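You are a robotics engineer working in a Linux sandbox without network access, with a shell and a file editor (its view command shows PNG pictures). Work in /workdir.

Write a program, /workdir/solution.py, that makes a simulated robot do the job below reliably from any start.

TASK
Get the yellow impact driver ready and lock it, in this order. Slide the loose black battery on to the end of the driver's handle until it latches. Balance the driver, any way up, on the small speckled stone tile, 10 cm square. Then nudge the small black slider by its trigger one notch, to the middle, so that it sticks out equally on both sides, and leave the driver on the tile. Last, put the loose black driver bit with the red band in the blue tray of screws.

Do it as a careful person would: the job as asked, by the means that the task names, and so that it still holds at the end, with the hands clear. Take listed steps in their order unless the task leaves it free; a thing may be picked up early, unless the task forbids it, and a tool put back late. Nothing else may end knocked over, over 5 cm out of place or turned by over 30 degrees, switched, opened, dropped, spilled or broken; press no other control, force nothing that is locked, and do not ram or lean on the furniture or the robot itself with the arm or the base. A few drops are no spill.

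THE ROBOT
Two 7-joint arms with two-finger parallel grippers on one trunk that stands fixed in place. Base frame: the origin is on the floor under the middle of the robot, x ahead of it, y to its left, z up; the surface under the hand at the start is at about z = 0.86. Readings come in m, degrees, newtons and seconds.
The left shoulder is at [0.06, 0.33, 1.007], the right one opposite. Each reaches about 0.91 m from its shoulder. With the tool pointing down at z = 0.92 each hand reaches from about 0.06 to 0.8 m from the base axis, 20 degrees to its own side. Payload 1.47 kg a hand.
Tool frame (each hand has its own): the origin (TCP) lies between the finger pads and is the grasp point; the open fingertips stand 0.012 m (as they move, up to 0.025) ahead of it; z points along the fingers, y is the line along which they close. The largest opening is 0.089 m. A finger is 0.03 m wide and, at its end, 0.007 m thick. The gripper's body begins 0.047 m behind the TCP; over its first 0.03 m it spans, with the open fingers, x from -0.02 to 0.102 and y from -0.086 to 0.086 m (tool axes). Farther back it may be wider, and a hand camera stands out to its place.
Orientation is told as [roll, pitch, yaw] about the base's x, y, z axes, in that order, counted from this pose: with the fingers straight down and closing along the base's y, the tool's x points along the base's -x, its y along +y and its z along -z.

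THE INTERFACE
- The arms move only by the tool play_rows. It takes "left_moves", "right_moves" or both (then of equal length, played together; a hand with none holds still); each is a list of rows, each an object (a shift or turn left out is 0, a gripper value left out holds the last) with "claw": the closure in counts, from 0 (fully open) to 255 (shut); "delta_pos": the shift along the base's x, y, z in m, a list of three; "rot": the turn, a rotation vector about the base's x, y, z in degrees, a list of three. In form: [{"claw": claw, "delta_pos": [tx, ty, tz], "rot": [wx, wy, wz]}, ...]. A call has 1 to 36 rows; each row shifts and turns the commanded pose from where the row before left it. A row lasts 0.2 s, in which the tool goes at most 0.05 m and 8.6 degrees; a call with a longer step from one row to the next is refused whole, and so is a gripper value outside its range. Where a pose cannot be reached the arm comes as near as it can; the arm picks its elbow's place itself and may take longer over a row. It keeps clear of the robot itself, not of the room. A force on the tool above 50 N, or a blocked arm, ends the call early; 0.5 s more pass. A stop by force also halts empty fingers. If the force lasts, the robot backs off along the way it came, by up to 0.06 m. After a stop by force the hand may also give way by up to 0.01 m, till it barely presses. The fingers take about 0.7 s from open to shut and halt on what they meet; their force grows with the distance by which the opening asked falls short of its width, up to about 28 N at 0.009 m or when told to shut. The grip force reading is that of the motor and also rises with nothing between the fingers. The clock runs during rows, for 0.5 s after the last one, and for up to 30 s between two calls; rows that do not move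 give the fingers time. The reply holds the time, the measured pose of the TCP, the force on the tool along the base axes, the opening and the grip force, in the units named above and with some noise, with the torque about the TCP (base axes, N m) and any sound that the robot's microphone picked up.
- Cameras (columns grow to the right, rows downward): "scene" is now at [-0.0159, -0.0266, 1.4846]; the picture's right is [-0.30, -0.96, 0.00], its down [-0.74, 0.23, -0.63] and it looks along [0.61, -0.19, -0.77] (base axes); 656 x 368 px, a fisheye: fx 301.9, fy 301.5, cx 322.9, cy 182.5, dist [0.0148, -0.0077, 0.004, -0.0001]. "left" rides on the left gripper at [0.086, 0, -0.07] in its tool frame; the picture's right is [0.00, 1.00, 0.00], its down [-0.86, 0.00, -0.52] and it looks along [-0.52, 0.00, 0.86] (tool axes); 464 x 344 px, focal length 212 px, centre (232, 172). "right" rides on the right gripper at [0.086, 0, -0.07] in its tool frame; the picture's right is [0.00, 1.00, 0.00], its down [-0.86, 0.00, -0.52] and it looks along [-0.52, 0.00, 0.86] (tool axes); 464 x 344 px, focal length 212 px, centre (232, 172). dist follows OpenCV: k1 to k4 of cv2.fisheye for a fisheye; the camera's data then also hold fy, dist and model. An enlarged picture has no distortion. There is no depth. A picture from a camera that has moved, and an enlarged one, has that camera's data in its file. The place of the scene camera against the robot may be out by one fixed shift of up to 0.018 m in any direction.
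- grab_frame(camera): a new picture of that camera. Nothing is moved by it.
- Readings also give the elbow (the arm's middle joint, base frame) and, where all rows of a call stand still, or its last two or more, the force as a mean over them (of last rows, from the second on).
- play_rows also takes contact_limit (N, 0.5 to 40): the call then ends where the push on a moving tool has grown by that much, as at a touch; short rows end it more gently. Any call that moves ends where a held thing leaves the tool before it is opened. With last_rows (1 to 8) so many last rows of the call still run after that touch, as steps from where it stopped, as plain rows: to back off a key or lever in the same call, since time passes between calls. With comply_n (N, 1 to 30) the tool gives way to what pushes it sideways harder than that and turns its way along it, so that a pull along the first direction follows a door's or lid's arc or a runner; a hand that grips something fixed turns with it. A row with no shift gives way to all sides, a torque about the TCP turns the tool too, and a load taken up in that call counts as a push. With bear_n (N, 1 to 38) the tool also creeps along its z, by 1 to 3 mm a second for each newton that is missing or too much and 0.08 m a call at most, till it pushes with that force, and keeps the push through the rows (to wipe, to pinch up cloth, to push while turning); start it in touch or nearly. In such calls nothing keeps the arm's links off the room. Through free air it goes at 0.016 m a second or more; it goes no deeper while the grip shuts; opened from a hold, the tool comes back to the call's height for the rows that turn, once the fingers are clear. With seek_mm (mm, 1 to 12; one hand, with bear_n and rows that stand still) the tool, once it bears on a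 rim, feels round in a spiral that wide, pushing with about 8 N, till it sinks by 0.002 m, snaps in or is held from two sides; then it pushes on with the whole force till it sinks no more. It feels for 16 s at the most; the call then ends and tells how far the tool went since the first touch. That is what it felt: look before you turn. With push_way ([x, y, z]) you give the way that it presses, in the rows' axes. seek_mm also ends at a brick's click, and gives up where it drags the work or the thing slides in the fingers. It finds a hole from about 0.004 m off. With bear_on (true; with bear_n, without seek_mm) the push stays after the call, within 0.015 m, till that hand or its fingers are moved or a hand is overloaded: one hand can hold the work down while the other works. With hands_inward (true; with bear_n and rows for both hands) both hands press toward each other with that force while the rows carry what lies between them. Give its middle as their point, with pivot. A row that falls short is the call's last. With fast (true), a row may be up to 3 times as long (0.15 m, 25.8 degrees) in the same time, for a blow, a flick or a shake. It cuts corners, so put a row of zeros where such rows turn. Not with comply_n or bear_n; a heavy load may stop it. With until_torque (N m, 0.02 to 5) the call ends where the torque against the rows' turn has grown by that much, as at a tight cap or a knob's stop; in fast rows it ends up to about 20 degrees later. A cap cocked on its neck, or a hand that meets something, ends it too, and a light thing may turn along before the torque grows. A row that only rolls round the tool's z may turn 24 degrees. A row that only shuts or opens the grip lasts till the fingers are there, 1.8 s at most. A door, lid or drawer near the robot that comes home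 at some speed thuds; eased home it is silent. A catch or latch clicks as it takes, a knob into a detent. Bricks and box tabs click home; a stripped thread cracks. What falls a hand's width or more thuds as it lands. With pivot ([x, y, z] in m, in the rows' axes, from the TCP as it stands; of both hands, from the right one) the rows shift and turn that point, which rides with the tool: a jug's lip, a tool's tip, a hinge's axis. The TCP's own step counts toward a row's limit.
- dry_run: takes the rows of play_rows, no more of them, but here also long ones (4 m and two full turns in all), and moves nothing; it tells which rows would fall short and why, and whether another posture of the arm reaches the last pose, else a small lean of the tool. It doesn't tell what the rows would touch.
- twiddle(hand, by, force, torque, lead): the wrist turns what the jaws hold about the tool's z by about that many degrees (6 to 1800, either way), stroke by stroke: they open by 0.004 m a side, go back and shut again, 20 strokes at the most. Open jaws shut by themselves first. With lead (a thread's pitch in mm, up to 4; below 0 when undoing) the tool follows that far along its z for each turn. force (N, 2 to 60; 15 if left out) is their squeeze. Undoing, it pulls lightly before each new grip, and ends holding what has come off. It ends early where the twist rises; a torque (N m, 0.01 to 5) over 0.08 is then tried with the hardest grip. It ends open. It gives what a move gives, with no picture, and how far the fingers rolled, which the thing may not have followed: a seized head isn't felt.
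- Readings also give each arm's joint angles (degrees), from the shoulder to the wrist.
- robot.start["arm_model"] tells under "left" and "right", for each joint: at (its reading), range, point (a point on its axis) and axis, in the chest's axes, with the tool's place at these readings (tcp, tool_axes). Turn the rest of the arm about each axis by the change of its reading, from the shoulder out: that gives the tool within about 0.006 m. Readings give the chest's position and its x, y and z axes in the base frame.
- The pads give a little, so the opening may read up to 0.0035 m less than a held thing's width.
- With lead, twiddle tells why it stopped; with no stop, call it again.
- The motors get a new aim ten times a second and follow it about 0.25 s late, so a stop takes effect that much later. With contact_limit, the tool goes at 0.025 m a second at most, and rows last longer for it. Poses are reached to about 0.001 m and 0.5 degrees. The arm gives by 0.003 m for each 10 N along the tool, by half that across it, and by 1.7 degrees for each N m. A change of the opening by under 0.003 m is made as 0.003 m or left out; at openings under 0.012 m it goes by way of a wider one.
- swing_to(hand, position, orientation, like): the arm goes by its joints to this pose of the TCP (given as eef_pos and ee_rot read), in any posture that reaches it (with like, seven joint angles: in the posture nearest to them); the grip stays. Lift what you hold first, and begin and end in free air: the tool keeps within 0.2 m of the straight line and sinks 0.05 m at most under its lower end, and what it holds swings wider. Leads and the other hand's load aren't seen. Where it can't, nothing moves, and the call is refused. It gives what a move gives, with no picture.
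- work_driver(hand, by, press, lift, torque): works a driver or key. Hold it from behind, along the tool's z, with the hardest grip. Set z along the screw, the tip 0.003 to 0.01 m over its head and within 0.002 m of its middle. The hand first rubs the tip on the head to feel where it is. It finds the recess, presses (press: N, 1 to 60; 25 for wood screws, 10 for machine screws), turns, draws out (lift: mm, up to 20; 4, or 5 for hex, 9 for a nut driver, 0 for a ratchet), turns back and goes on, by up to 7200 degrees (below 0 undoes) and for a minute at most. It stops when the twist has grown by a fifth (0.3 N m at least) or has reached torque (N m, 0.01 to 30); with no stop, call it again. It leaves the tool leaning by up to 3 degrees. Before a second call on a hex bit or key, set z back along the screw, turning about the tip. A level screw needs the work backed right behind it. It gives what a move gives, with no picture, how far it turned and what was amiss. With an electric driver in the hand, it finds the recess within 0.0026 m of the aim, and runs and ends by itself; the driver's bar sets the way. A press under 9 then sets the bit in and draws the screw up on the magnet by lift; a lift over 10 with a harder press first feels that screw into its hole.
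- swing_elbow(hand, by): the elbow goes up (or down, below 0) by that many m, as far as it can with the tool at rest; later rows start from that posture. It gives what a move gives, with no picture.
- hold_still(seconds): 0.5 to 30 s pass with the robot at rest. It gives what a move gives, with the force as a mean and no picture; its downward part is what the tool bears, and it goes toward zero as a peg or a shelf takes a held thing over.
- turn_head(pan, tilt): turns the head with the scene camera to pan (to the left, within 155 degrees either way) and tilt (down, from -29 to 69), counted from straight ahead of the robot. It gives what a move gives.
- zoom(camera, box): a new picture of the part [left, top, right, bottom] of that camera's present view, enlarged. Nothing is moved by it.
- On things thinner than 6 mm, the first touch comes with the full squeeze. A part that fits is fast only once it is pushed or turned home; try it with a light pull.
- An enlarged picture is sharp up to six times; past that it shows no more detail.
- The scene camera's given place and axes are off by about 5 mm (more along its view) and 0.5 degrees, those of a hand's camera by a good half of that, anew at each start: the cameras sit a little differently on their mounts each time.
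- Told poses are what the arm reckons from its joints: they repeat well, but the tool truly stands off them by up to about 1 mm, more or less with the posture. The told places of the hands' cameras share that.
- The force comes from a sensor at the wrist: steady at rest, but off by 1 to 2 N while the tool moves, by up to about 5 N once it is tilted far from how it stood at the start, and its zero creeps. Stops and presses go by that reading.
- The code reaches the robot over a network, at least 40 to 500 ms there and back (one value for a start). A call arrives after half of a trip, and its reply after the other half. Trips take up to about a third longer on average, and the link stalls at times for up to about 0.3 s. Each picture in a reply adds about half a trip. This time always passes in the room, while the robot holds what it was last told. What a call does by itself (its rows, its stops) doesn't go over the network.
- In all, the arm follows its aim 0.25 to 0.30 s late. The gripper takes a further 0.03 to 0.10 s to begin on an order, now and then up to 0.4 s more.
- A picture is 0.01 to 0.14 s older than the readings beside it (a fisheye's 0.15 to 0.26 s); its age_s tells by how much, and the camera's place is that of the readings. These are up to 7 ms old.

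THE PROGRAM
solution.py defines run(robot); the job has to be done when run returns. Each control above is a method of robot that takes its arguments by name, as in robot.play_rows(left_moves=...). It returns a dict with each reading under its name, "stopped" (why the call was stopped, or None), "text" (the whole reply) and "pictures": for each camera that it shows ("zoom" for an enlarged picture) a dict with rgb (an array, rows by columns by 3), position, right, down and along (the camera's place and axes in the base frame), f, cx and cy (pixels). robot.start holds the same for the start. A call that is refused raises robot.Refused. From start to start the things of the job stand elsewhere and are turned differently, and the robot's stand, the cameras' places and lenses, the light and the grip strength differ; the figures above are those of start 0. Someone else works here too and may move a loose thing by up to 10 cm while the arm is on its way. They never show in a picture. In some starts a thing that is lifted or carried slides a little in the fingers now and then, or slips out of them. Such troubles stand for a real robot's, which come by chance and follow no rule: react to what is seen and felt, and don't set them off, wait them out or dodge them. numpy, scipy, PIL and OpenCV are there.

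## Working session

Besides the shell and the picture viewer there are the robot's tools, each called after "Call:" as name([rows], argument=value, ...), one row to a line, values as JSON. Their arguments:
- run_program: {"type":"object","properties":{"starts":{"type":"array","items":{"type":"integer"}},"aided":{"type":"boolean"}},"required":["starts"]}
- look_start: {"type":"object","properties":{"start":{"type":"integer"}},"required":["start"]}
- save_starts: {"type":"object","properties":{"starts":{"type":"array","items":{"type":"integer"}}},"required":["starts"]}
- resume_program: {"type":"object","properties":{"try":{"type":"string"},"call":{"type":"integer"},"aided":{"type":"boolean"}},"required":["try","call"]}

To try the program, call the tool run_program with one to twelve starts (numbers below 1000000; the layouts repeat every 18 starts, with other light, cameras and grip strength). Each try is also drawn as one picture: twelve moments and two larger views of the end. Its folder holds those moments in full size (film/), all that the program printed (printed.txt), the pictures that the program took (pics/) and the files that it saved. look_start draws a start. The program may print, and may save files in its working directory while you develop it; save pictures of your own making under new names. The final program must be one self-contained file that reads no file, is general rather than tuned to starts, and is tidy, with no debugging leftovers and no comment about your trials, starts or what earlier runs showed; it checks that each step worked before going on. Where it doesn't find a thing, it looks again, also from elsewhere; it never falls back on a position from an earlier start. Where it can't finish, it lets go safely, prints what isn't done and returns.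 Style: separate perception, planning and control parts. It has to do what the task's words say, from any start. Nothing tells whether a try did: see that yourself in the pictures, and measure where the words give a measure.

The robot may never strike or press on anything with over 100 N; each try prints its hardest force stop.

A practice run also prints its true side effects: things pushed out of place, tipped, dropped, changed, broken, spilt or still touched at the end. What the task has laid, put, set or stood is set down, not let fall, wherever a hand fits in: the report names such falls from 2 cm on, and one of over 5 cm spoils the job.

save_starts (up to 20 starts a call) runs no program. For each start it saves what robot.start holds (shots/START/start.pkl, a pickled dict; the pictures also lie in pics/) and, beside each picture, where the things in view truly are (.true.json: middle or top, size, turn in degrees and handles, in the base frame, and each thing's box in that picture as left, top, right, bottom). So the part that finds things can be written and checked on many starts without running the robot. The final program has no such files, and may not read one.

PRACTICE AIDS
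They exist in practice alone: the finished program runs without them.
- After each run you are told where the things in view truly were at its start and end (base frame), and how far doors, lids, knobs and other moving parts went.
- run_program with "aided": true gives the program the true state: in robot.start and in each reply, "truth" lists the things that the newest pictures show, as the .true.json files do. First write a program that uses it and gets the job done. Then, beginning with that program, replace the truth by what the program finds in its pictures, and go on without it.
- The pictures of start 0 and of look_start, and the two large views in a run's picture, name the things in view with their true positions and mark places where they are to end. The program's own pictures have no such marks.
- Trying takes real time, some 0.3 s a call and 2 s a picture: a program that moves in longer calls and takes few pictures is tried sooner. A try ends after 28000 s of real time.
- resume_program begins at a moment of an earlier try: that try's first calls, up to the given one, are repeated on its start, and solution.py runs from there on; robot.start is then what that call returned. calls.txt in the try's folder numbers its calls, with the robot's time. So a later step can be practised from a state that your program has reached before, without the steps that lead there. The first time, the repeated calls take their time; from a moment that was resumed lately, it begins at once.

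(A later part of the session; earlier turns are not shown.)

Call:
run_program(starts=[35,36,37,38,39,41,42,43,44,45])

```text
start 35: the program ran to its end; ended at 323 s after 534 calls; force stops 0; side effects: none; picture: runs/027_start35/film.png
truly, at the start (base frame, m): yellow impact driver middle [0.39, -0.1, 0.948], turned 180.0 degrees; black countertop sample middle [0.36, 0.094, 0.87], turned -12.0 degrees; yellow impact driver direction slider middle [0.419, -0.096, 0.918], slid to 0.004 (shut -0.004, open 0.004); driver bit middle [0.315, 0.269, 0.864], turned -133.0 degrees; screw tray middle [0.57, 0.05, 0.877], turned -90.0 degrees; yellow impact driver trigger middle [0.398, -0.1, 0.938], slid to -0.0 (shut 0.0, open 0.008); yellow impact driver battery middle [0.315, -0.03, 0.883], turned -180.0 degrees; cabinet screw middle [0.541, 0.099, 0.868], turned -88.0 degrees; yellow impact driver battery release catch middle [0.256, -0.03, 0.873], slid to -0.0 (shut 0.0, open 0.003); tack cloth middle [0.318, 0.397, 0.863], its own corners [[0.39, 0.486, 0.864], [0.233, 0.469, 0.863], [0.248, 0.312, 0.863], [0.404, 0.329, 0.864]], 100% lying open; cabinet screw middle [0.562, 0.097, 0.868], turned -94.0 degrees; cabinet screw middle [0.582, 0.097, 0.868], turned -96.0 degrees; cabinet screw middle [0.542, 0.029, 0.868], turned -85.0 degrees; microfiber cloth middle [0.551, 0.33, 0.866], its own corners [[0.601, 0.431, 0.863], [0.598, 0.43, 0.869], [0.595, 0.231, 0.869], [0.599, 0.231, 0.863]], 52% lying open; cabinet screw middle [0.56, 0.03, 0.868], turned -88.0 degrees; caulking gun trigger middle [0.375, -0.304, 0.878], turned to -0.0 degrees (shut 0.0, open 20.0)
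truly, at the end (base frame, m): yellow impact driver middle [0.39, 0.079, 0.968], turned -30.0 degrees; black countertop sample middle [0.36, 0.094, 0.87], turned -12.0 degrees; yellow impact driver direction slider middle [0.365, 0.094, 0.938], slid to -0.0001 (shut -0.004, open 0.004); driver bit middle [0.315, 0.269, 0.864], turned -133.0 degrees; screw tray middle [0.57, 0.05, 0.877], turned -90.0 degrees; tack cloth middle [0.318, 0.397, 0.863], its own corners [[0.39, 0.486, 0.864], [0.233, 0.469, 0.863], [0.248, 0.312, 0.863], [0.404, 0.329, 0.864]], 100% lying open; yellow impact driver trigger middle [0.383, 0.083, 0.958], slid to -0.0 (shut 0.0, open 0.008); yellow impact driver battery middle [0.364, 0.094, 1.079], turned -29.0 degrees; microfiber cloth middle [0.551, 0.33, 0.866], its own corners [[0.601, 0.431, 0.863], [0.598, 0.43, 0.869], [0.595, 0.231, 0.869], [0.599, 0.231, 0.863]], 52% lying open; cabinet screw middle [0.541, 0.099, 0.868], turned -88.0 degrees; grout sponge middle [0.375, 0.56, 0.876]; cabinet screw middle [0.562, 0.097, 0.868], turned -94.0 degrees; cabinet screw middle [0.582, 0.097, 0.868], turned -96.0 degrees; cabinet screw middle [0.542, 0.029, 0.868], turned -85.0 degrees; cabinet screw middle [0.56, 0.03, 0.868], turned -88.0 degrees
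truly, parts that move: yellow impact driver direction slider slides from -4 (shut) to 4 (open) mm: 4 at the start, -0.1 to 4 on the way, -0.1 at the end; yellow impact driver trigger slides from 0 (shut) to 8 (open) mm: -0 at the start, -0 to -0 on the way, -0 at the end; yellow impact driver battery release catch slides from 0 (shut) to 3 (open) mm: -0 at the start, -0 to -0 on the way, -0 at the end; caulking gun trigger turns from 0 (shut) to 20 (open) degrees: -0 at the start, -0 to -0 on the way, -0 at the end; yellow impact driver battery gauge button slides from 0 (shut) to 3 (open) mm: -0 at the start, -0 to -0 on the way, -0 at the end
   slide_battery (0, 17) None
The battery is latched.
The driver stands on the tile.
The slider is 0.2 mm from the middle.
Setback: the fingers did not find the table.
Setback: the left hand has no free way.
Setback: the left hand has no free way.
Setback: the left hand has no free way.
Setback: the left hand has no free way.
Setback: the left hand has no free way.
Not done: putting the bit in the tray

start 36: the program ran to its end; ended at 356 s after 248 calls; force stops 0; side effects: none; picture: runs/027_start36/film.png
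truly, at the start (base frame, m): yellow impact driver middle [0.44, -0.15, 0.948], turned 180.0 degrees; black countertop sample middle [0.356, 0.093, 0.87], turned 111.0 degrees; yellow impact driver direction slider middle [0.469, -0.146, 0.918], slid to 0.004 (shut -0.004, open 0.004); driver bit middle [0.388, 0.194, 0.864], turned 13.0 degrees; screw tray middle [0.62, 0.0, 0.877], turned -90.0 degrees; yellow impact driver battery middle [0.365, -0.08, 0.883], turned -180.0 degrees; yellow impact driver trigger middle [0.448, -0.15, 0.938], slid to -0.0 (shut 0.0, open 0.008); cabinet screw middle [0.591, 0.049, 0.868], turned -88.0 degrees; cabinet screw middle [0.612, 0.047, 0.868], turned -94.0 degrees; cabinet screw middle [0.592, -0.021, 0.868], turned -85.0 degrees; cabinet screw middle [0.61, -0.02, 0.868], turned -88.0 degrees; cabinet screw middle [0.632, 0.047, 0.868], turned -96.0 degrees; tack cloth middle [0.368, 0.347, 0.863], its own corners [[0.44, 0.436, 0.864], [0.283, 0.419, 0.863], [0.298, 0.262, 0.863], [0.454, 0.279, 0.864]], 100% lying open; caulking gun trigger middle [0.425, -0.354, 0.878], turned to -0.0 degrees (shut 0.0, open 20.0); microfiber cloth middle [0.601, 0.28, 0.866], its own corners [[0.651, 0.381, 0.863], [0.648, 0.38, 0.869], [0.645, 0.181, 0.869], [0.649, 0.181, 0.863]], 52% lying open
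truly, at the end (base frame, m): yellow impact driver middle [0.383, 0.079, 0.968], turned -30.0 degrees; black countertop sample middle [0.356, 0.093, 0.87], turned 111.0 degrees; yellow impact driver direction slider middle [0.358, 0.094, 0.938], slid to -0.0004 (shut -0.004, open 0.004); driver bit middle [0.656, 0.025, 0.867], turned 90.0 degrees; screw tray middle [0.62, 0.0, 0.877], turned -90.0 degrees; yellow impact driver battery middle [0.357, 0.094, 1.079], turned -30.0 degrees; yellow impact driver trigger middle [0.376, 0.083, 0.958], slid to -0.0 (shut 0.0, open 0.008); caulking gun trigger middle [0.425, -0.354, 0.878], turned to -0.0 degrees (shut 0.0, open 20.0); tack cloth middle [0.368, 0.347, 0.863], its own corners [[0.44, 0.436, 0.864], [0.283, 0.419, 0.863], [0.298, 0.262, 0.863], [0.454, 0.279, 0.864]], 100% lying open; caulking gun middle [0.413, -0.412, 0.881], turned 10.0 degrees; microfiber cloth middle [0.601, 0.28, 0.866], its own corners [[0.651, 0.381, 0.863], [0.648, 0.38, 0.869], [0.645, 0.181, 0.869], [0.649, 0.181, 0.863]], 52% lying open
truly, parts that move: yellow impact driver direction slider slides from -4 (shut) to 4 (open) mm: 4 at the start, -0.4 to 4 on the way, -0.4 at the end; yellow impact driver trigger slides from 0 (shut) to 8 (open) mm: -0 at the start, -0 to -0 on the way, -0 at the end; caulking gun trigger turns from 0 (shut) to 20 (open) degrees: -0 at the start, -0 to -0 on the way, -0 at the end; yellow impact driver battery gauge button slides from 0 (shut) to 3 (open) mm: -0 at the start, -0 to -0 on the way, -0 at the end; yellow impact driver battery release catch slides from 0 (shut) to 3 (open) mm: -0 at the start, -0 to -0 on the way, -0 at the end
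   slide_battery (0, 17) None
The battery is latched.
The driver stands on the tile.
The slider is 0.2 mm from the middle.
The bit lies in the tray.
The job is done.

start 37: the program ran to its end; ended at 269 s after 224 calls; force stops 0; side effects: none; picture: runs/027_start37/film.png
truly, at the start (base frame, m): yellow impact driver middle [0.39, -0.1, 0.948], turned 180.0 degrees; black countertop sample middle [0.377, 0.169, 0.87], turned -3.0 degrees; yellow impact driver direction slider middle [0.419, -0.096, 0.918], slid to 0.004 (shut -0.004, open 0.004); driver bit middle [0.242, 0.109, 0.864], turned -124.0 degrees; screw tray middle [0.564, 0.068, 0.877], turned -84.0 degrees; yellow impact driver trigger middle [0.398, -0.1, 0.938], slid to -0.0 (shut 0.0, open 0.008); caulking gun trigger middle [0.375, -0.304, 0.878], turned to -0.0 degrees (shut 0.0, open 20.0); yellow impact driver battery middle [0.315, -0.03, 0.883], turned 180.0 degrees; cabinet screw middle [0.51, 0.11, 0.868], turned -82.0 degrees; caulking gun middle [0.363, -0.363, 0.881], turned 10.0 degrees; cabinet screw middle [0.53, 0.113, 0.868], turned -81.0 degrees; cabinet screw middle [0.55, 0.114, 0.868], turned -88.0 degrees; cabinet screw middle [0.539, 0.044, 0.868], turned -79.0 degrees; cabinet screw middle [0.571, 0.116, 0.868], turned -90.0 degrees; cabinet screw middle [0.556, 0.046, 0.868], turned -82.0 degrees
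truly, at the end (base frame, m): yellow impact driver middle [0.409, 0.153, 0.968], turned -30.0 degrees; black countertop sample middle [0.377, 0.169, 0.87], turned -3.0 degrees; yellow impact driver direction slider middle [0.384, 0.168, 0.938], slid to 0.0003 (shut -0.004, open 0.004); driver bit middle [0.588, 0.041, 0.867], turned -84.0 degrees; screw tray middle [0.563, 0.068, 0.877], turned -84.0 degrees; yellow impact driver battery middle [0.383, 0.168, 1.079], turned -30.0 degrees; yellow impact driver trigger middle [0.403, 0.157, 0.958], slid to -0.0 (shut 0.0, open 0.008); caulking gun trigger middle [0.375, -0.304, 0.878], turned to -0.0 degrees (shut 0.0, open 20.0); caulking gun middle [0.363, -0.363, 0.881], turned 10.0 degrees; tack cloth middle [0.318, 0.396, 0.863], its own corners [[0.39, 0.486, 0.864], [0.234, 0.469, 0.863], [0.248, 0.312, 0.863], [0.404, 0.329, 0.864]], 100% lying open; cabinet screw middle [0.53, 0.113, 0.868], turned -82.0 degrees; cabinet screw middle [0.55, 0.114, 0.868], turned -88.0 degrees; microfiber cloth middle [0.551, 0.33, 0.866], its own corners [[0.601, 0.431, 0.863], [0.598, 0.43, 0.869], [0.595, 0.231, 0.869], [0.599, 0.231, 0.863]], 52% lying open; cabinet screw middle [0.571, 0.116, 0.868], turned -90.0 degrees; cabinet screw middle [0.538, 0.044, 0.868], turned -79.0 degrees
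truly, parts that move: yellow impact driver direction slider slides from -4 (shut) to 4 (open) mm: 4 at the start, 0.3 to 4 on the way, 0.3 at the end; yellow impact driver trigger slides from 0 (shut) to 8 (open) mm: -0 at the start, -0 to -0 on the way, -0 at the end; caulking gun trigger turns from 0 (shut) to 20 (open) degrees: -0 at the start, -0 to -0 on the way, -0 at the end; yellow impact driver battery gauge button slides from 0 (shut) to 3 (open) mm: -0 at the start, -0 to -0 on the way, -0 at the end; yellow impact driver battery release catch slides from 0 (shut) to 3 (open) mm: -0 at the start, -0 to -0 on the way, -0 at the end
   slide_battery (0, 17) None
The battery is latched.
The driver stands on the tile.
The slider is 0.0 mm from the middle.
The bit lies in the tray.
The job is done.

start 38: the program ran to its end; ended at 295 s after 238 calls; force stops 0; side effects: none; picture: runs/027_start38/film.png
truly, at the start (base frame, m): yellow impact driver middle [0.39, -0.05, 0.948], turned 180.0 degrees; black countertop sample middle [0.279, 0.141, 0.87], turned -96.0 degrees; yellow impact driver direction slider middle [0.419, -0.046, 0.918], slid to 0.004 (shut -0.004, open 0.004); driver bit middle [0.28, 0.303, 0.864], turned -27.0 degrees; screw tray middle [0.529, 0.117, 0.877], turned 67.0 degrees; yellow impact driver trigger middle [0.398, -0.05, 0.938], slid to -0.0 (shut 0.0, open 0.008); yellow impact driver battery middle [0.315, 0.02, 0.883], turned 180.0 degrees; cabinet screw middle [0.5, 0.078, 0.868], turned 61.0 degrees; cabinet screw middle [0.519, 0.07, 0.868], turned 63.0 degrees; cabinet screw middle [0.546, 0.132, 0.868], turned 69.0 degrees; caulking gun trigger middle [0.375, -0.254, 0.878], turned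 to -0.0 degrees (shut 0.0, open 20.0); cabinet screw middle [0.537, 0.061, 0.868], turned 70.0 degrees; cabinet screw middle [0.563, 0.126, 0.868], turned 72.0 degrees; cabinet screw middle [0.555, 0.054, 0.868], turned 69.0 degrees; cabinet screw middle [0.582, 0.116, 0.868], turned 64.0 degrees; caulking gun middle [0.363, -0.313, 0.881], turned 10.0 degrees
truly, at the end (base frame, m): yellow impact driver middle [0.309, 0.134, 0.968], turned -14.0 degrees; black countertop sample middle [0.279, 0.141, 0.87], turned -96.0 degrees; yellow impact driver direction slider middle [0.281, 0.141, 0.938], slid to -0.0001 (shut -0.004, open 0.004); driver bit middle [0.521, 0.111, 0.875], turned 62.0 degrees; screw tray middle [0.529, 0.117, 0.877], turned 67.0 degrees; yellow impact driver battery middle [0.28, 0.141, 1.079], turned -15.0 degrees; yellow impact driver trigger middle [0.302, 0.136, 0.958], slid to -0.0 (shut 0.0, open 0.008); caulking gun trigger middle [0.375, -0.254, 0.878], turned to -0.0 degrees (shut 0.0, open 20.0); caulking gun middle [0.363, -0.313, 0.881], turned 10.0 degrees; cabinet screw middle [0.499, 0.078, 0.868], turned 61.0 degrees; cabinet screw middle [0.546, 0.132, 0.868], turned 69.0 degrees; cabinet screw middle [0.519, 0.07, 0.868], turned 63.0 degrees; tack cloth middle [0.318, 0.446, 0.863], its own corners [[0.39, 0.536, 0.864], [0.234, 0.519, 0.863], [0.248, 0.362, 0.863], [0.405, 0.379, 0.864]], 100% lying open; cabinet screw middle [0.563, 0.126, 0.868], turned 72.0 degrees; cabinet screw middle [0.537, 0.061, 0.868], turned 70.0 degrees; cabinet screw middle [0.582, 0.116, 0.868], turned 64.0 degrees
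truly, parts that move: yellow impact driver direction slider slides from -4 (shut) to 4 (open) mm: 4 at the start, -0.1 to 4 on the way, -0.1 at the end; yellow impact driver trigger slides from 0 (shut) to 8 (open) mm: -0 at the start, -0 to -0 on the way, -0 at the end; caulking gun trigger turns from 0 (shut) to 20 (open) degrees: -0 at the start, -0 to -0 on the way, -0 at the end; yellow impact driver battery gauge button slides from 0 (shut) to 3 (open) mm: -0 at the start, -0 to -0 on the way, -0 at the end; yellow impact driver battery release catch slides from 0 (shut) to 3 (open) mm: -0 at the start, -0 to -0 on the way, -0 at the end
   slide_battery (0, 17) None
The battery is latched.
The driver stands on the tile.
The slider is 0.1 mm from the middle.
The bit lies in the tray.
The job is done.

start 39: the program ran to its end; ended at 306 s after 255 calls; force stops 0; side effects: none; picture: runs/027_start39/film.png
truly, at the start (base frame, m): yellow impact driver middle [0.39, -0.15, 0.948], turned 180.0 degrees; black countertop sample middle [0.31, 0.079, 0.87], turned 4.0 degrees; yellow impact driver direction slider middle [0.419, -0.146, 0.918], slid to 0.004 (shut -0.004, open 0.004); driver bit middle [0.514, 0.146, 0.864], turned 19.0 degrees; screw tray middle [0.57, 0.0, 0.877], turned -90.0 degrees; yellow impact driver trigger middle [0.398, -0.15, 0.938], slid to -0.0 (shut 0.0, open 0.008); yellow impact driver battery gauge button middle [0.256, -0.062, 0.892], slid to -0.0 (shut 0.0, open 0.003); yellow impact driver battery middle [0.315, -0.08, 0.883], turned 180.0 degrees; cabinet screw middle [0.541, 0.049, 0.868], turned -88.0 degrees; cabinet screw middle [0.562, 0.047, 0.868], turned -94.0 degrees; cabinet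 screw middle [0.582, 0.047, 0.868], turned -96.0 degrees; cabinet screw middle [0.542, -0.021, 0.868], turned -85.0 degrees; tack cloth middle [0.318, 0.346, 0.863], its own corners [[0.39, 0.436, 0.864], [0.234, 0.419, 0.863], [0.248, 0.262, 0.863], [0.404, 0.279, 0.864]], 100% lying open; cabinet screw middle [0.56, -0.021, 0.868], turned -88.0 degrees; microfiber cloth middle [0.551, 0.28, 0.866], its own corners [[0.601, 0.381, 0.863], [0.598, 0.38, 0.869], [0.595, 0.181, 0.869], [0.599, 0.181, 0.863]], 52% lying open; caulking gun trigger middle [0.375, -0.354, 0.878], turned to -0.0 degrees (shut 0.0, open 20.0)
truly, at the end (base frame, m): yellow impact driver middle [0.338, 0.064, 0.968], turned -30.0 degrees; black countertop sample middle [0.31, 0.079, 0.87], turned 4.0 degrees; yellow impact driver direction slider middle [0.313, 0.078, 0.938], slid to -0.0 (shut -0.004, open 0.004); driver bit middle [0.601, 0.027, 0.867], turned 90.0 degrees; screw tray middle [0.572, 0.0, 0.877], turned -91.0 degrees; yellow impact driver battery middle [0.312, 0.079, 1.079], turned -30.0 degrees; yellow impact driver trigger middle [0.332, 0.068, 0.958], slid to -0.0 (shut 0.0, open 0.008); caulking gun trigger middle [0.375, -0.354, 0.878], turned to -0.0 degrees (shut 0.0, open 20.0); tack cloth middle [0.318, 0.346, 0.863], its own corners [[0.39, 0.436, 0.864], [0.234, 0.419, 0.863], [0.248, 0.262, 0.863], [0.404, 0.279, 0.864]], 100% lying open; caulking gun middle [0.363, -0.413, 0.881], turned 10.0 degrees; microfiber cloth middle [0.551, 0.28, 0.866], its own corners [[0.601, 0.381, 0.863], [0.598, 0.38, 0.869], [0.595, 0.181, 0.869], [0.599, 0.181, 0.863]], 52% lying open; cabinet screw middle [0.544, 0.05, 0.868], turned -89.0 degrees
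truly, parts that move: yellow impact driver direction slider slides from -4 (shut) to 4 (open) mm: 4 at the start, 0 to 4 on the way, -0 at the end; yellow impact driver trigger slides from 0 (shut) to 8 (open) mm: -0 at the start, -0 to -0 on the way, -0 at the end; yellow impact driver battery gauge button slides from 0 (shut) to 3 (open) mm: -0 at the start, -0 to -0 on the way, -0 at the end; caulking gun trigger turns from 0 (shut) to 20 (open) degrees: -0 at the start, -0 to -0 on the way, -0 at the end; yellow impact driver battery release catch slides from 0 (shut) to 3 (open) mm: -0 at the start, -0 to -0 on the way, -0 at the end
   slide_battery (0, 17) None
The battery is latched.
The driver stands on the tile.
The slider is 0.0 mm from the middle.
The bit lies in the tray.
The job is done.

start 41: the program ran to its end; ended at 385 s after 248 calls; force stops 0; side effects: none; picture: runs/027_start41/film.png
truly, at the start (base frame, m): yellow impact driver middle [0.39, -0.1, 0.948], turned 180.0 degrees; black countertop sample middle [0.398, 0.199, 0.87], turned 49.0 degrees; yellow impact driver direction slider middle [0.419, -0.096, 0.918], slid to 0.004 (shut -0.004, open 0.004); driver bit middle [0.26, 0.085, 0.864], turned 129.0 degrees; screw tray middle [0.57, 0.05, 0.877], turned -90.0 degrees; yellow impact driver trigger middle [0.398, -0.1, 0.938], slid to -0.0 (shut 0.0, open 0.008); caulking gun trigger middle [0.375, -0.304, 0.878], turned to -0.0 degrees (shut 0.0, open 20.0); yellow impact driver battery middle [0.315, -0.03, 0.883], turned 180.0 degrees; caulking gun middle [0.363, -0.363, 0.881], turned 10.0 degrees; yellow impact driver battery release catch middle [0.256, -0.03, 0.873], slid to -0.0 (shut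 0.0, open 0.003); cabinet screw middle [0.541, 0.099, 0.868], turned -88.0 degrees; cabinet screw middle [0.562, 0.097, 0.868], turned -94.0 degrees; cabinet screw middle [0.542, 0.029, 0.868], turned -85.0 degrees; cabinet screw middle [0.582, 0.097, 0.868], turned -96.0 degrees; cabinet screw middle [0.56, 0.029, 0.868], turned -88.0 degrees
truly, at the end (base frame, m): yellow impact driver middle [0.425, 0.184, 0.968], turned -29.0 degrees; black countertop sample middle [0.398, 0.199, 0.87], turned 49.0 degrees; yellow impact driver direction slider middle [0.399, 0.198, 0.938], slid to 0.0004 (shut -0.004, open 0.004); driver bit middle [0.59, 0.021, 0.867], turned 91.0 degrees; screw tray middle [0.574, 0.05, 0.877], turned -90.0 degrees; yellow impact driver battery middle [0.399, 0.198, 1.079], turned -29.0 degrees; yellow impact driver trigger middle [0.418, 0.187, 0.958], slid to -0.0 (shut 0.0, open 0.008); caulking gun trigger middle [0.375, -0.304, 0.878], turned to -0.0 degrees (shut 0.0, open 20.0); caulking gun middle [0.363, -0.363, 0.881], turned 10.0 degrees; tack cloth middle [0.318, 0.396, 0.863], its own corners [[0.39, 0.486, 0.864], [0.234, 0.469, 0.863], [0.248, 0.312, 0.863], [0.404, 0.329, 0.864]], 100% lying open; cabinet screw middle [0.544, 0.098, 0.868], turned -88.0 degrees; microfiber cloth middle [0.551, 0.33, 0.866], its own corners [[0.601, 0.431, 0.863], [0.598, 0.43, 0.869], [0.595, 0.231, 0.869], [0.599, 0.231, 0.863]], 52% lying open; cabinet screw middle [0.565, 0.097, 0.868], turned -94.0 degrees
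truly, parts that move: yellow impact driver direction slider slides from -4 (shut) to 4 (open) mm: 4 at the start, 0.4 to 4 on the way, 0.4 at the end; yellow impact driver trigger slides from 0 (shut) to 8 (open) mm: -0 at the start, -0 to -0 on the way, -0 at the end; caulking gun trigger turns from 0 (shut) to 20 (open) degrees: -0 at the start, -0 to -0 on the way, -0 at the end; yellow impact driver battery release catch slides from 0 (shut) to 3 (open) mm: -0 at the start, -0 to -0 on the way, -0 at the end; yellow impact driver battery gauge button slides from 0 (shut) to 3 (open) mm: -0 at the start, -0 to -0 on the way, -0 at the end
   renew_grip () None
   slide_battery (0, 17) None
The battery is latched.
The driver stands on the tile.
The slider is 0.2 mm from the middle.
The bit lies in the tray.
The job is done.

start 42: the program ran to its end; ended at 320 s after 276 calls; force stops 0; side effects: driver bit was dropped, not set down; driver bit was let fall 7 cm into its place; picture: runs/027_start42/film.png
truly, at the start (base frame, m): yellow impact driver middle [0.39, -0.1, 0.948], turned 180.0 degrees; black countertop sample middle [0.422, 0.228, 0.87], turned 104.0 degrees; yellow impact driver direction slider middle [0.419, -0.096, 0.918], slid to 0.004 (shut -0.004, open 0.004); driver bit middle [0.39, 0.074, 0.864], turned 115.0 degrees; screw tray middle [0.57, 0.05, 0.877], turned -90.0 degrees; yellow impact driver trigger middle [0.398, -0.1, 0.938], slid to -0.0 (shut 0.0, open 0.008); yellow impact driver battery middle [0.315, -0.03, 0.883], turned -180.0 degrees; caulking gun trigger middle [0.375, -0.304, 0.878], turned to -0.0 degrees (shut 0.0, open 20.0); caulking gun middle [0.363, -0.362, 0.881], turned 10.0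 degrees; cabinet screw middle [0.541, 0.099, 0.868], turned -88.0 degrees; cabinet screw middle [0.562, 0.097, 0.868], turned -94.0 degrees; cabinet screw middle [0.542, 0.029, 0.868], turned -85.0 degrees; cabinet screw middle [0.582, 0.097, 0.868], turned -96.0 degrees; cabinet screw middle [0.56, 0.03, 0.868], turned -88.0 degrees
truly, at the end (base frame, m): yellow impact driver middle [0.45, 0.212, 0.968], turned -30.0 degrees; black countertop sample middle [0.422, 0.228, 0.87], turned 104.0 degrees; yellow impact driver direction slider middle [0.425, 0.226, 0.938], slid to 0.0004 (shut -0.004, open 0.004); driver bit middle [0.494, 0.055, 0.863], turned 80.0 degrees; screw tray middle [0.57, 0.05, 0.877], turned -90.0 degrees; yellow impact driver battery middle [0.424, 0.227, 1.079], turned -30.0 degrees; yellow impact driver trigger middle [0.443, 0.216, 0.958], slid to -0.0 (shut 0.0, open 0.008); caulking gun trigger middle [0.375, -0.304, 0.878], turned to -0.0 degrees (shut 0.0, open 20.0); caulking gun middle [0.363, -0.362, 0.881], turned 10.0 degrees; tack cloth middle [0.318, 0.397, 0.863], its own corners [[0.39, 0.486, 0.864], [0.233, 0.469, 0.863], [0.248, 0.312, 0.863], [0.404, 0.329, 0.864]], 100% lying open; cabinet screw middle [0.541, 0.099, 0.868], turned -88.0 degrees; microfiber cloth middle [0.551, 0.33, 0.866], its own corners [[0.601, 0.431, 0.863], [0.598, 0.43, 0.869], [0.595, 0.231, 0.869], [0.599, 0.231, 0.863]], 52% lying open; cabinet screw middle [0.562, 0.097, 0.868], turned -94.0 degrees; cabinet screw middle [0.582, 0.097, 0.868], turned -96.0 degrees
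truly, parts that move: yellow impact driver direction slider slides from -4 (shut) to 4 (open) mm: 4 at the start, 0.4 to 4 on the way, 0.4 at the end; yellow impact driver trigger slides from 0 (shut) to 8 (open) mm: -0 at the start, -0 to -0 on the way, -0 at the end; caulking gun trigger turns from 0 (shut) to 20 (open) degrees: -0 at the start, -0 to -0 on the way, -0 at the end; yellow impact driver battery gauge button slides from 0 (shut) to 3 (open) mm: -0 at the start, -0 to -0 on the way, -0 at the end; yellow impact driver battery release catch slides from 0 (shut) to 3 (open) mm: -0 at the start, -0 to -0 on the way, -0 at the end
   slide_battery (0, 17) None
The battery is latched.
The driver stands on the tile.
The slider is 0.1 mm from the middle.
Setback: the left hand was stopped in row 8 (left hand): the held thing left the tool; the commanded pose is now the measured one.
Setback: no hand can get at the bit.
Setback: no hand can get at the bit.
Setback: no hand can get at the bit.
Setback: no hand can get at the bit.
Setback: no hand can get at the bit.
Not done: putting the bit in the tray

start 43: the program ran to its end; ended at 344 s after 243 calls; force stops 0; side effects: none; picture: runs/027_start43/film.png
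truly, at the start (base frame, m): yellow impact driver middle [0.39, -0.1, 0.948], turned 180.0 degrees; black countertop sample middle [0.395, 0.24, 0.87], turned -72.0 degrees; yellow impact driver direction slider middle [0.419, -0.096, 0.918], slid to 0.004 (shut -0.004, open 0.004); driver bit middle [0.259, 0.206, 0.864], turned 134.0 degrees; screw tray middle [0.57, 0.05, 0.877], turned -90.0 degrees; yellow impact driver trigger middle [0.398, -0.1, 0.938], slid to -0.0 (shut 0.0, open 0.008); yellow impact driver battery middle [0.315, -0.03, 0.883], turned 180.0 degrees; caulking gun trigger middle [0.375, -0.304, 0.878], turned to -0.0 degrees (shut 0.0, open 20.0); yellow impact driver battery release catch middle [0.256, -0.03, 0.873], slid to -0.0 (shut 0.0, open 0.003); cabinet screw middle [0.541, 0.099, 0.868], turned -88.0 degrees; cabinet screw middle [0.562, 0.097, 0.868], turned -94.0 degrees; caulking gun middle [0.363, -0.363, 0.881], turned 10.0 degrees; cabinet screw middle [0.542, 0.029, 0.868], turned -85.0 degrees; cabinet screw middle [0.582, 0.097, 0.868], turned -96.0 degrees; tack cloth middle [0.318, 0.396, 0.863], its own corners [[0.39, 0.486, 0.864], [0.234, 0.469, 0.863], [0.248, 0.312, 0.863], [0.404, 0.329, 0.864]], 100% lying open; cabinet screw middle [0.56, 0.029, 0.868], turned -88.0 degrees
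truly, at the end (base frame, m): yellow impact driver middle [0.423, 0.226, 0.968], turned -30.0 degrees; black countertop sample middle [0.395, 0.24, 0.87], turned -72.0 degrees; yellow impact driver direction slider middle [0.398, 0.24, 0.938], slid to 0.0001 (shut -0.004, open 0.004); driver bit middle [0.587, 0.019, 0.867], turned 90.0 degrees; screw tray middle [0.571, 0.05, 0.877], turned -90.0 degrees; yellow impact driver battery middle [0.397, 0.241, 1.079], turned -30.0 degrees; yellow impact driver trigger middle [0.417, 0.23, 0.958], slid to -0.0 (shut 0.0, open 0.008); caulking gun trigger middle [0.375, -0.304, 0.878], turned to -0.0 degrees (shut 0.0, open 20.0); caulking gun middle [0.363, -0.363, 0.881], turned 10.0 degrees; tack cloth middle [0.318, 0.396, 0.863], its own corners [[0.39, 0.486, 0.864], [0.234, 0.469, 0.863], [0.248, 0.312, 0.863], [0.404, 0.329, 0.864]], 100% lying open; cabinet screw middle [0.542, 0.098, 0.868], turned -87.0 degrees; microfiber cloth middle [0.551, 0.33, 0.866], its own corners [[0.601, 0.431, 0.863], [0.598, 0.43, 0.869], [0.595, 0.231, 0.869], [0.599, 0.231, 0.863]], 52% lying open; cabinet screw middle [0.562, 0.097, 0.868], turned -94.0 degrees
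truly, parts that move: yellow impact driver direction slider slides from -4 (shut) to 4 (open) mm: 4 at the start, 0.1 to 4 on the way, 0.1 at the end; yellow impact driver trigger slides from 0 (shut) to 8 (open) mm: -0 at the start, -0 to -0 on the way, -0 at the end; caulking gun trigger turns from 0 (shut) to 20 (open) degrees: -0 at the start, -0 to -0 on the way, -0 at the end; yellow impact driver battery release catch slides from 0 (shut) to 3 (open) mm: -0 at the start, -0 to -0 on the way, -0 at the end; yellow impact driver battery gauge button slides from 0 (shut) to 3 (open) mm: -0 at the start, -0 to -0 on the way, -0 at the end
   slide_battery (0, 17) None
The battery is latched.
The driver stands on the tile.
The slider is 0.0 mm from the middle.
The bit lies in the tray.
The job is done.

start 44: the program ran to its end; ended at 264 s after 233 calls; force stops 0; side effects: none; picture: runs/027_start44/film.png
truly, at the start (base frame, m): yellow impact driver middle [0.44, -0.1, 0.948], turned 180.0 degrees; black countertop sample middle [0.376, 0.082, 0.87], turned 16.0 degrees; yellow impact driver direction slider middle [0.469, -0.096, 0.918], slid to 0.004 (shut -0.004, open 0.004); driver bit middle [0.477, -0.044, 0.864], turned 14.0 degrees; screw tray middle [0.62, 0.05, 0.877], turned -90.0 degrees; yellow impact driver trigger middle [0.448, -0.1, 0.938], slid to -0.0 (shut 0.0, open 0.008); yellow impact driver battery middle [0.365, -0.03, 0.883], turned 180.0 degrees; caulking gun trigger middle [0.425, -0.304, 0.878], turned to -0.0 degrees (shut 0.0, open 20.0); caulking gun middle [0.413, -0.363, 0.881], turned 10.0 degrees
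truly, at the end (base frame, m): yellow impact driver middle [0.408, 0.066, 0.968], turned -30.0 degrees; black countertop sample middle [0.376, 0.082, 0.87], turned 16.0 degrees; yellow impact driver direction slider middle [0.382, 0.08, 0.938], slid to 0.0001 (shut -0.004, open 0.004); driver bit middle [0.641, 0.017, 0.867], turned 90.0 degrees; screw tray middle [0.619, 0.05, 0.877], turned -90.0 degrees; yellow impact driver battery middle [0.381, 0.081, 1.079], turned -30.0 degrees; yellow impact driver trigger middle [0.401, 0.07, 0.958], slid to -0.0 (shut 0.0, open 0.008); caulking gun trigger middle [0.425, -0.304, 0.878], turned to -0.0 degrees (shut 0.0, open 20.0); caulking gun middle [0.413, -0.363, 0.881], turned 10.0 degrees; tack cloth middle [0.368, 0.396, 0.863], its own corners [[0.44, 0.485, 0.864], [0.284, 0.468, 0.863], [0.298, 0.312, 0.863], [0.454, 0.329, 0.864]], 100% lying open
truly, parts that move: yellow impact driver direction slider slides from -4 (shut) to 4 (open) mm: 4 at the start, 0.1 to 4 on the way, 0.1 at the end; yellow impact driver trigger slides from 0 (shut) to 8 (open) mm: -0 at the start, -0 to -0 on the way, -0 at the end; caulking gun trigger turns from 0 (shut) to 20 (open) degrees: -0 at the start, -0 to -0 on the way, -0 at the end; yellow impact driver battery gauge button slides from 0 (shut) to 3 (open) mm: -0 at the start, -0 to -0 on the way, -0 at the end; yellow impact driver battery release catch slides from 0 (shut) to 3 (open) mm: -0 at the start, -0 to -0 on the way, -0 at the end
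   slide_battery (0, 17) None
The battery is latched.
The driver stands on the tile.
The slider is 0.2 mm from the middle.
The bit lies in the tray.
The job is done.

start 45: the program ran to its end; ended at 308 s after 254 calls; force stops 0; side effects: none; picture: runs/027_start45/film.png
truly, at the start (base frame, m): yellow impact driver middle [0.44, -0.1, 0.948], turned 180.0 degrees; black countertop sample middle [0.421, 0.226, 0.87], turned 82.0 degrees; yellow impact driver direction slider middle [0.469, -0.096, 0.918], slid to 0.004 (shut -0.004, open 0.004); driver bit middle [0.468, 0.032, 0.864], turned -14.0 degrees; screw tray middle [0.62, 0.05, 0.877], turned -90.0 degrees; yellow impact driver trigger middle [0.448, -0.1, 0.938], slid to -0.0 (shut 0.0, open 0.008); caulking gun trigger middle [0.425, -0.304, 0.878], turned to -0.0 degrees (shut 0.0, open 20.0); yellow impact driver battery middle [0.365, -0.03, 0.883], turned 180.0 degrees; yellow impact driver battery release catch middle [0.306, -0.03, 0.873], slid to -0.0 (shut 0.0, open 0.003); caulking gun middle [0.413, -0.363, 0.881], turned 10.0 degrees; cabinet screw middle [0.591, 0.098, 0.868], turned -88.0 degrees; cabinet screw middle [0.592, 0.029, 0.868], turned -85.0 degrees; cabinet screw middle [0.612, 0.097, 0.868], turned -94.0 degrees; cabinet screw middle [0.61, 0.029, 0.868], turned -88.0 degrees; cabinet screw middle [0.632, 0.097, 0.868], turned -96.0 degrees
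truly, at the end (base frame, m): yellow impact driver middle [0.451, 0.21, 0.968], turned -29.0 degrees; black countertop sample middle [0.421, 0.226, 0.87], turned 82.0 degrees; yellow impact driver direction slider middle [0.426, 0.225, 0.938], slid to -0.0007 (shut -0.004, open 0.004); driver bit middle [0.64, 0.023, 0.867], turned -91.0 degrees; screw tray middle [0.62, 0.05, 0.877], turned -90.0 degrees; yellow impact driver battery middle [0.425, 0.225, 1.079], turned -29.0 degrees; yellow impact driver trigger middle [0.444, 0.214, 0.958], slid to -0.0 (shut 0.0, open 0.008); caulking gun trigger middle [0.425, -0.304, 0.878], turned to -0.0 degrees (shut 0.0, open 20.0); caulking gun middle [0.413, -0.363, 0.881], turned 10.0 degrees; tack cloth middle [0.368, 0.396, 0.863], its own corners [[0.44, 0.485, 0.864], [0.284, 0.468, 0.863], [0.298, 0.312, 0.863], [0.454, 0.329, 0.864]], 100% lying open
truly, parts that move: yellow impact driver direction slider slides from -4 (shut) to 4 (open) mm: 4 at the start, -0.7 to 4 on the way, -0.7 at the end; yellow impact driver trigger slides from 0 (shut) to 8 (open) mm: -0 at the start, -0 to -0 on the way, -0 at the end; caulking gun trigger turns from 0 (shut) to 20 (open) degrees: -0 at the start, -0 to -0 on the way, -0 at the end; yellow impact driver battery release catch slides from 0 (shut) to 3 (open) mm: -0 at the start, -0 to -0 on the way, -0 at the end; yellow impact driver battery gauge button slides from 0 (shut) to 3 (open) mm: -0 at the start, -0 to -0 on the way, -0 at the end
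   slide_battery (0, 17) None
The battery is latched.
The driver stands on the tile.
The slider is 0.6 mm from the middle.
The bit lies in the tray.
The job is done.
```

```bash
cd /workdir; for r in 35 42 41 38; do echo "#### $r"; head -1 runs/027_start$r/log.txt; sed -n '/stow_bit/,$p' runs/027_start$r/log.txt | cut -c1-150 | head -36; done
```

```text
#### 35
mount {'left': [-0.3,1.4,7.7],'right': [-4.7,0.2,4.0]}
== stow_bit
 241.9 l p p[0.2708,0.4795,1.22] F[-0.7,0.2,0.0] M[-0.03,-0.09,0.0] w0.0887  
 243.0 r p p[0.3298,-0.2507,1.2193] F[0.4,-0.3,0.1] M[0.03,0.05,0.0] w0.0245  
== approach right bit
 253.1 r p p[0.3167,0.2704,0.96] F[-0.2,0.1,0.2] M[-0.02,-0.03,0.0] w0.0245  
  see#31 look right bit   -> [0.3129,0.2688,0.86]/47.5 [0.79]
 254.5 r p p[0.3119,0.2689,0.915] F[0.4,-0.2,0.6] M[0.02,0.06,0.01] w0.0245  
  see#32 look right bit   -> [0.3138,0.2691,0.86]/47.6 [0.81]
 255.7 r p p[0.3145,0.2694,0.9144] F[0.5,-0.1,0.2] M[0.0,0.06,0.0] w0.0245  
 256.7 r p p[0.3141,0.2688,0.8952] F[-0.1,-0.4,0.0] M[0.04,-0.01,0.0] w0.0245  
 260.9 r p p[0.3156,0.2722,0.887] F[0.1,0.0,0.2] M[0.0,0.01,0.01] w0.0245  
!! the fingers did not find the table
_run_module_as_main _run_code <module> run run stow_bit
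== let_go
 262.2 r p p[0.3124,0.268,0.9478] F[0.2,-0.4,0.2] M[0.05,0.02,0.01] w0.0245  
 263.2 r p p[0.3153,0.2709,0.9569] F[0.1,-0.2,0.1] M[0.01,0.02,0.0] w0.0245  
== survey
!! the left hand has no free way
<module> run run survey send travel
== let_go
== survey
!! the left hand has no free way
<module> run run survey send travel
== let_go
== survey
!! the left hand has no free way
<module> run run survey send travel
== let_go
== survey
!! the left hand has no free way
<module> run run survey send travel
== let_go
== survey
!! the left hand has no free way
<module> run run survey send travel
== let_go
#### 42
mount {'left': [1.2,-3.1,-4.9],'right': [2.8,0.8,-4.3]}
== stow_bit
 270.2 r p p[0.269,-0.4801,1.22] F[-0.1,0.5,0.7] M[-0.06,0.0,0.01] w0.0122  
 271.4 l p p[0.3289,0.2098,1.2206] F[-0.1,0.0,0.2] M[0.0,-0.01,-0.03] w0.0243  
== approach left bit
 275.0 l p p[0.3907,0.0779,0.9605] F[-0.1,0.2,0.2] M[-0.03,-0.03,-0.02] w0.0243  
  see#35 look left bit   -> [0.3898,0.0748,0.86]/-65.0 [0.84]
 276.2 l p p[0.3893,0.0753,0.915] F[-0.3,0.0,0.3] M[-0.01,-0.06,-0.01] w0.0243  
  see#36 look left bit   -> [0.39,0.0748,0.86]/-64.2 [0.64]
 277.2 l p p[0.3904,0.0746,0.9149] F[-0.3,0.2,0.5] M[-0.03,-0.05,-0.03] w0.0243  
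 278.1 l p p[0.3899,0.075,0.8952] F[0.0,-0.2,0.2] M[0.02,0.0,-0.02] w0.0243  
 281.3 l p p[0.39,0.0752,0.8856] F[-0.4,-0.1,0.6] M[0.0,-0.07,-0.02] w0.0243  stopped in row 8 (left hand): TOUCH; the comm
 282.2 l p p[0.39,0.0752,0.8856] F[-0.4,0.1,0.4] M[-0.01,-0.06,-0.02] w0.0243  
 283.6 l p p[0.3901,0.0752,0.8854] F[0.2,-0.4,2.2] M[0.01,-0.08,-0.01] w0.0065  
 285.0 l p p[0.3899,0.075,0.9453] F[-0.2,0.2,0.0] M[-0.02,-0.05,-0.03] w0.0065  
 287.3 l p p[0.5424,0.0376,0.9585] F[-0.1,-0.1,0.1] M[0.01,-0.03,-0.04] w0.0000  stopped in row 8 (left hand): the held thing left the tool; the comma
!! the left hand was stopped in row 8 (left hand): the held thing left the tool; the commanded pose is now the measured one
run run stow_bit travel follow play
== let_go
== survey
 290.0 r p p[0.3294,-0.2505,1.2209] F[-0.2,-0.1,0.2] M[0.01,-0.02,0.0] w0.0122  
 293.6 l p p[0.3299,0.2102,1.2185] F[-0.1,-0.6,0.1] M[0.06,-0.02,-0.02] w0.0000  
  see#39 find driver -> [0.4251,0.229,0.88]/-29.1 [-0.21]
  see#39 find tray -> [0.5773,0.0528,0.86]/-90.5 [0.65]
  see#40 find bit -> [0.5058,0.0619,0.86]/-102.5 [0.26]
== stow_bit
!! no hand can get at the bit
_run_module_as_main _run_code <module> run run stow_bit
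== let_go
== survey
  see#43 find driver -> [0.4248,0.2294,0.88]/-29.3 [-0.07]
  see#43 find tray -> [0.5755,0.053,0.86]/-90.6 [0.65]
  see#44 find bit -> [0.5059,0.0622,0.86]/-101.5 [0.3]
== stow_bit
!! no hand can get at the bit
_run_module_as_main _run_code <module> run run stow_bit
== let_go
#### 41
mount {'left': [-1.8,-0.8,1.4],'right': [0.6,-0.7,3.7]}
== stow_bit
 321.1 l p p[0.2696,0.4808,1.2202] F[-0.4,-0.1,-0.6] M[0.03,-0.05,-0.01] w0.0888  
 322.4 r p p[0.3294,-0.2493,1.2198] F[-0.3,-0.1,0.3] M[0.0,-0.05,-0.01] w0.0236  
== approach right bit
 329.8 r p p[0.2565,0.0871,0.9599] F[-0.4,-0.3,0.1] M[0.03,-0.06,0.0] w0.0236  
 331.0 r p p[0.2579,0.0859,0.9598] F[-0.5,-0.3,0.3] M[0.04,-0.08,-0.01] w0.0236  
  see#28 look right bit   -> [0.259,0.0852,0.86]/-51.4 [0.83]
 332.9 r p p[0.2588,0.0849,0.915] F[-0.3,-0.1,0.4] M[0.01,-0.05,0.0] w0.0236  
  see#29 look right bit   -> [0.2586,0.0856,0.86]/-50.8 [0.83]
 334.7 r p p[0.2582,0.0857,0.8951] F[-0.4,0.0,0.2] M[0.0,-0.07,-0.01] w0.0236  
 338.7 r p p[0.2584,0.0855,0.8857] F[-0.3,0.1,0.6] M[-0.01,-0.05,-0.01] w0.0236  stopped in row 8 (right hand): TOUCH; the com
 339.8 r p p[0.2584,0.0855,0.8857] F[-0.3,-0.3,0.6] M[0.04,-0.04,-0.01] w0.0236  
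 341.4 r p p[0.2585,0.0856,0.8855] F[-0.3,0.4,1.8] M[-0.04,-0.07,0.0] w0.0064  
 343.1 r p p[0.2592,0.086,0.9453] F[-0.5,-0.4,0.1] M[0.05,-0.08,-0.01] w0.0064  
 348.5 r p p[0.5933,0.0218,0.9637] F[-0.7,-0.1,-0.1] M[0.01,-0.11,-0.01] w0.0064  
  see#30 look right tray  -> [0.5696,0.0512,0.86]/-89.6 [0.77]
 350.6 r p p[0.5874,0.0206,0.9397] F[-0.5,-0.2,0.1] M[0.01,-0.08,-0.01] w0.0064  
 352.7 r p p[0.5883,0.0211,0.9084] F[-0.4,0.0,0.0] M[-0.01,-0.07,-0.01] w0.0064  
== set_down right
 357.0 r p p[0.5882,0.0216,0.8894] F[-0.1,0.0,0.9] M[0.03,-0.04,-0.02] w0.0064  stopped in row 17 (right hand): TOUCH; the co
 360.1 r p p[0.5882,0.0216,0.8895] F[-0.2,-0.2,0.8] M[0.03,-0.06,-0.01] w0.0128  
 361.5 r p p[0.5879,0.021,0.9643] F[-0.3,0.0,-0.6] M[-0.02,-0.05,-0.02] w0.0128  
 363.0 r p p[0.5881,0.0211,0.9645] F[-0.5,-0.2,0.2] M[0.02,-0.08,-0.02] w0.0480  
  see#31 look right bit -> [0.5896,0.0212,0.864]/-89.3 [0.79]
== survey
 367.2 l p p[0.33,0.2107,1.2203] F[-0.5,0.2,-0.4] M[-0.03,-0.07,-0.01] w0.0888  
 375.5 r p p[0.3305,-0.2495,1.2186] F[-0.4,0.1,-0.2] M[-0.02,-0.07,-0.01] w0.0480  
 377.7 r t p[0.3308,-0.2496,1.2191] F[-0.3,-0.2,0.3] M[0.0,-0.06,-0.01] w0.0480  
  see#34 find driver -> [0.3985,0.1972,0.88]/-29.5 [-0.3]
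  see#34 find tray -> [0.5784,0.0523,0.86]/-89.8 [0.6]
  see#35 find bit -> [0.5883,0.0276,0.86]/90.9 [-0.08]
#### 38
mount {'left': [-1.5,-0.4,-0.9],'right': [1.8,0.5,-0.7]}
== stow_bit
 246.1 r p p[0.2707,-0.4805,1.2197] F[-0.2,0.9,0.1] M[-0.12,-0.01,-0.01] w0.0116  
 247.5 l p p[0.3302,0.2086,1.2198] F[0.0,0.0,0.0] M[0.01,0.01,0.0] w0.0244  
== approach left bit
 252.6 l p p[0.2779,0.3025,0.9623] F[-0.1,-0.1,0.2] M[0.04,0.0,-0.01] w0.0244  
  see#28 look left bit   -> [0.2793,0.3024,0.86]/-27.3 [0.73]
 253.9 l p p[0.2782,0.3024,0.9186] F[0.1,-0.2,0.1] M[0.05,0.02,-0.01] w0.0244  
  see#29 look left bit   -> [0.2802,0.3026,0.86]/-26.7 [0.73]
 255.0 l p p[0.2795,0.3032,0.9173] F[0.0,-0.2,0.0] M[0.05,0.0,0.0] w0.0244  
 255.9 l p p[0.278,0.3035,0.8984] F[-0.1,-0.1,0.0] M[0.05,0.01,0.0] w0.0244  
 259.5 l p p[0.2791,0.3031,0.8883] F[-0.3,-0.3,0.1] M[0.07,0.02,-0.02] w0.0244  stopped in row 9 (left hand): TOUCH; the comm
 260.4 l p p[0.2789,0.303,0.8883] F[1.1,0.1,2.0] M[0.01,-0.03,0.02] w0.0240  
 261.4 l p p[0.2787,0.3032,0.8881] F[0.1,-1.1,2.1] M[0.02,0.04,0.0] w0.0064  
 262.7 l p p[0.2782,0.3036,0.9475] F[0.2,0.0,-0.2] M[0.02,0.05,0.0] w0.0064  
 267.3 l p p[0.5139,0.1065,0.9669] F[-0.1,-0.3,-0.3] M[0.04,0.0,0.01] w0.0064  
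  see#30 look left tray  -> [0.5284,0.1174,0.86]/-112.9 [0.78]
 268.9 l p p[0.5111,0.107,0.9419] F[0.1,0.1,-0.3] M[-0.01,0.01,0.0] w0.0064  
 270.8 l p p[0.5111,0.1071,0.9128] F[0.2,0.0,0.0] M[0.01,0.02,-0.01] w0.0064  
== set_down left
 273.6 l p p[0.5113,0.1077,0.9008] F[0.0,-0.1,0.7] M[0.02,0.0,0.01] w0.0064  stopped in row 11 (left hand): TOUCH; the com
 275.8 l p p[0.5113,0.1077,0.9008] F[0.0,0.0,0.3] M[0.02,0.0,0.01] w0.0128  
 276.9 l p p[0.5107,0.1076,0.9751] F[0.2,-0.2,-0.5] M[0.02,0.03,0.0] w0.0128  
 278.1 l p p[0.511,0.1071,0.9757] F[0.0,-0.1,-0.1] M[0.01,0.0,0.0] w0.0480  
  see#31 look left bit -> [0.5175,0.1086,0.864]/65.4 [0.74]
== survey
 280.4 r p p[0.3299,-0.2492,1.2203] F[-0.1,-0.4,0.1] M[0.05,-0.01,-0.01] w0.0116  
 288.4 l p p[0.331,0.2094,1.2187] F[0.5,-0.2,0.1] M[0.05,0.07,0.0] w0.0480  
 289.7 l t p[0.3306,0.2088,1.2188] F[0.0,-0.1,-0.2] M[0.03,0.01,0.01] w0.0480  
  see#34 find driver -> [0.2788,0.1413,0.88]/-14.5 [-0.49]
  see#35 find tray -> [0.5258,0.1183,0.86]/-113.4 [0.62]
  see#36 find bit -> [0.5193,0.122,0.86]/-107.4 [-0.75]
```

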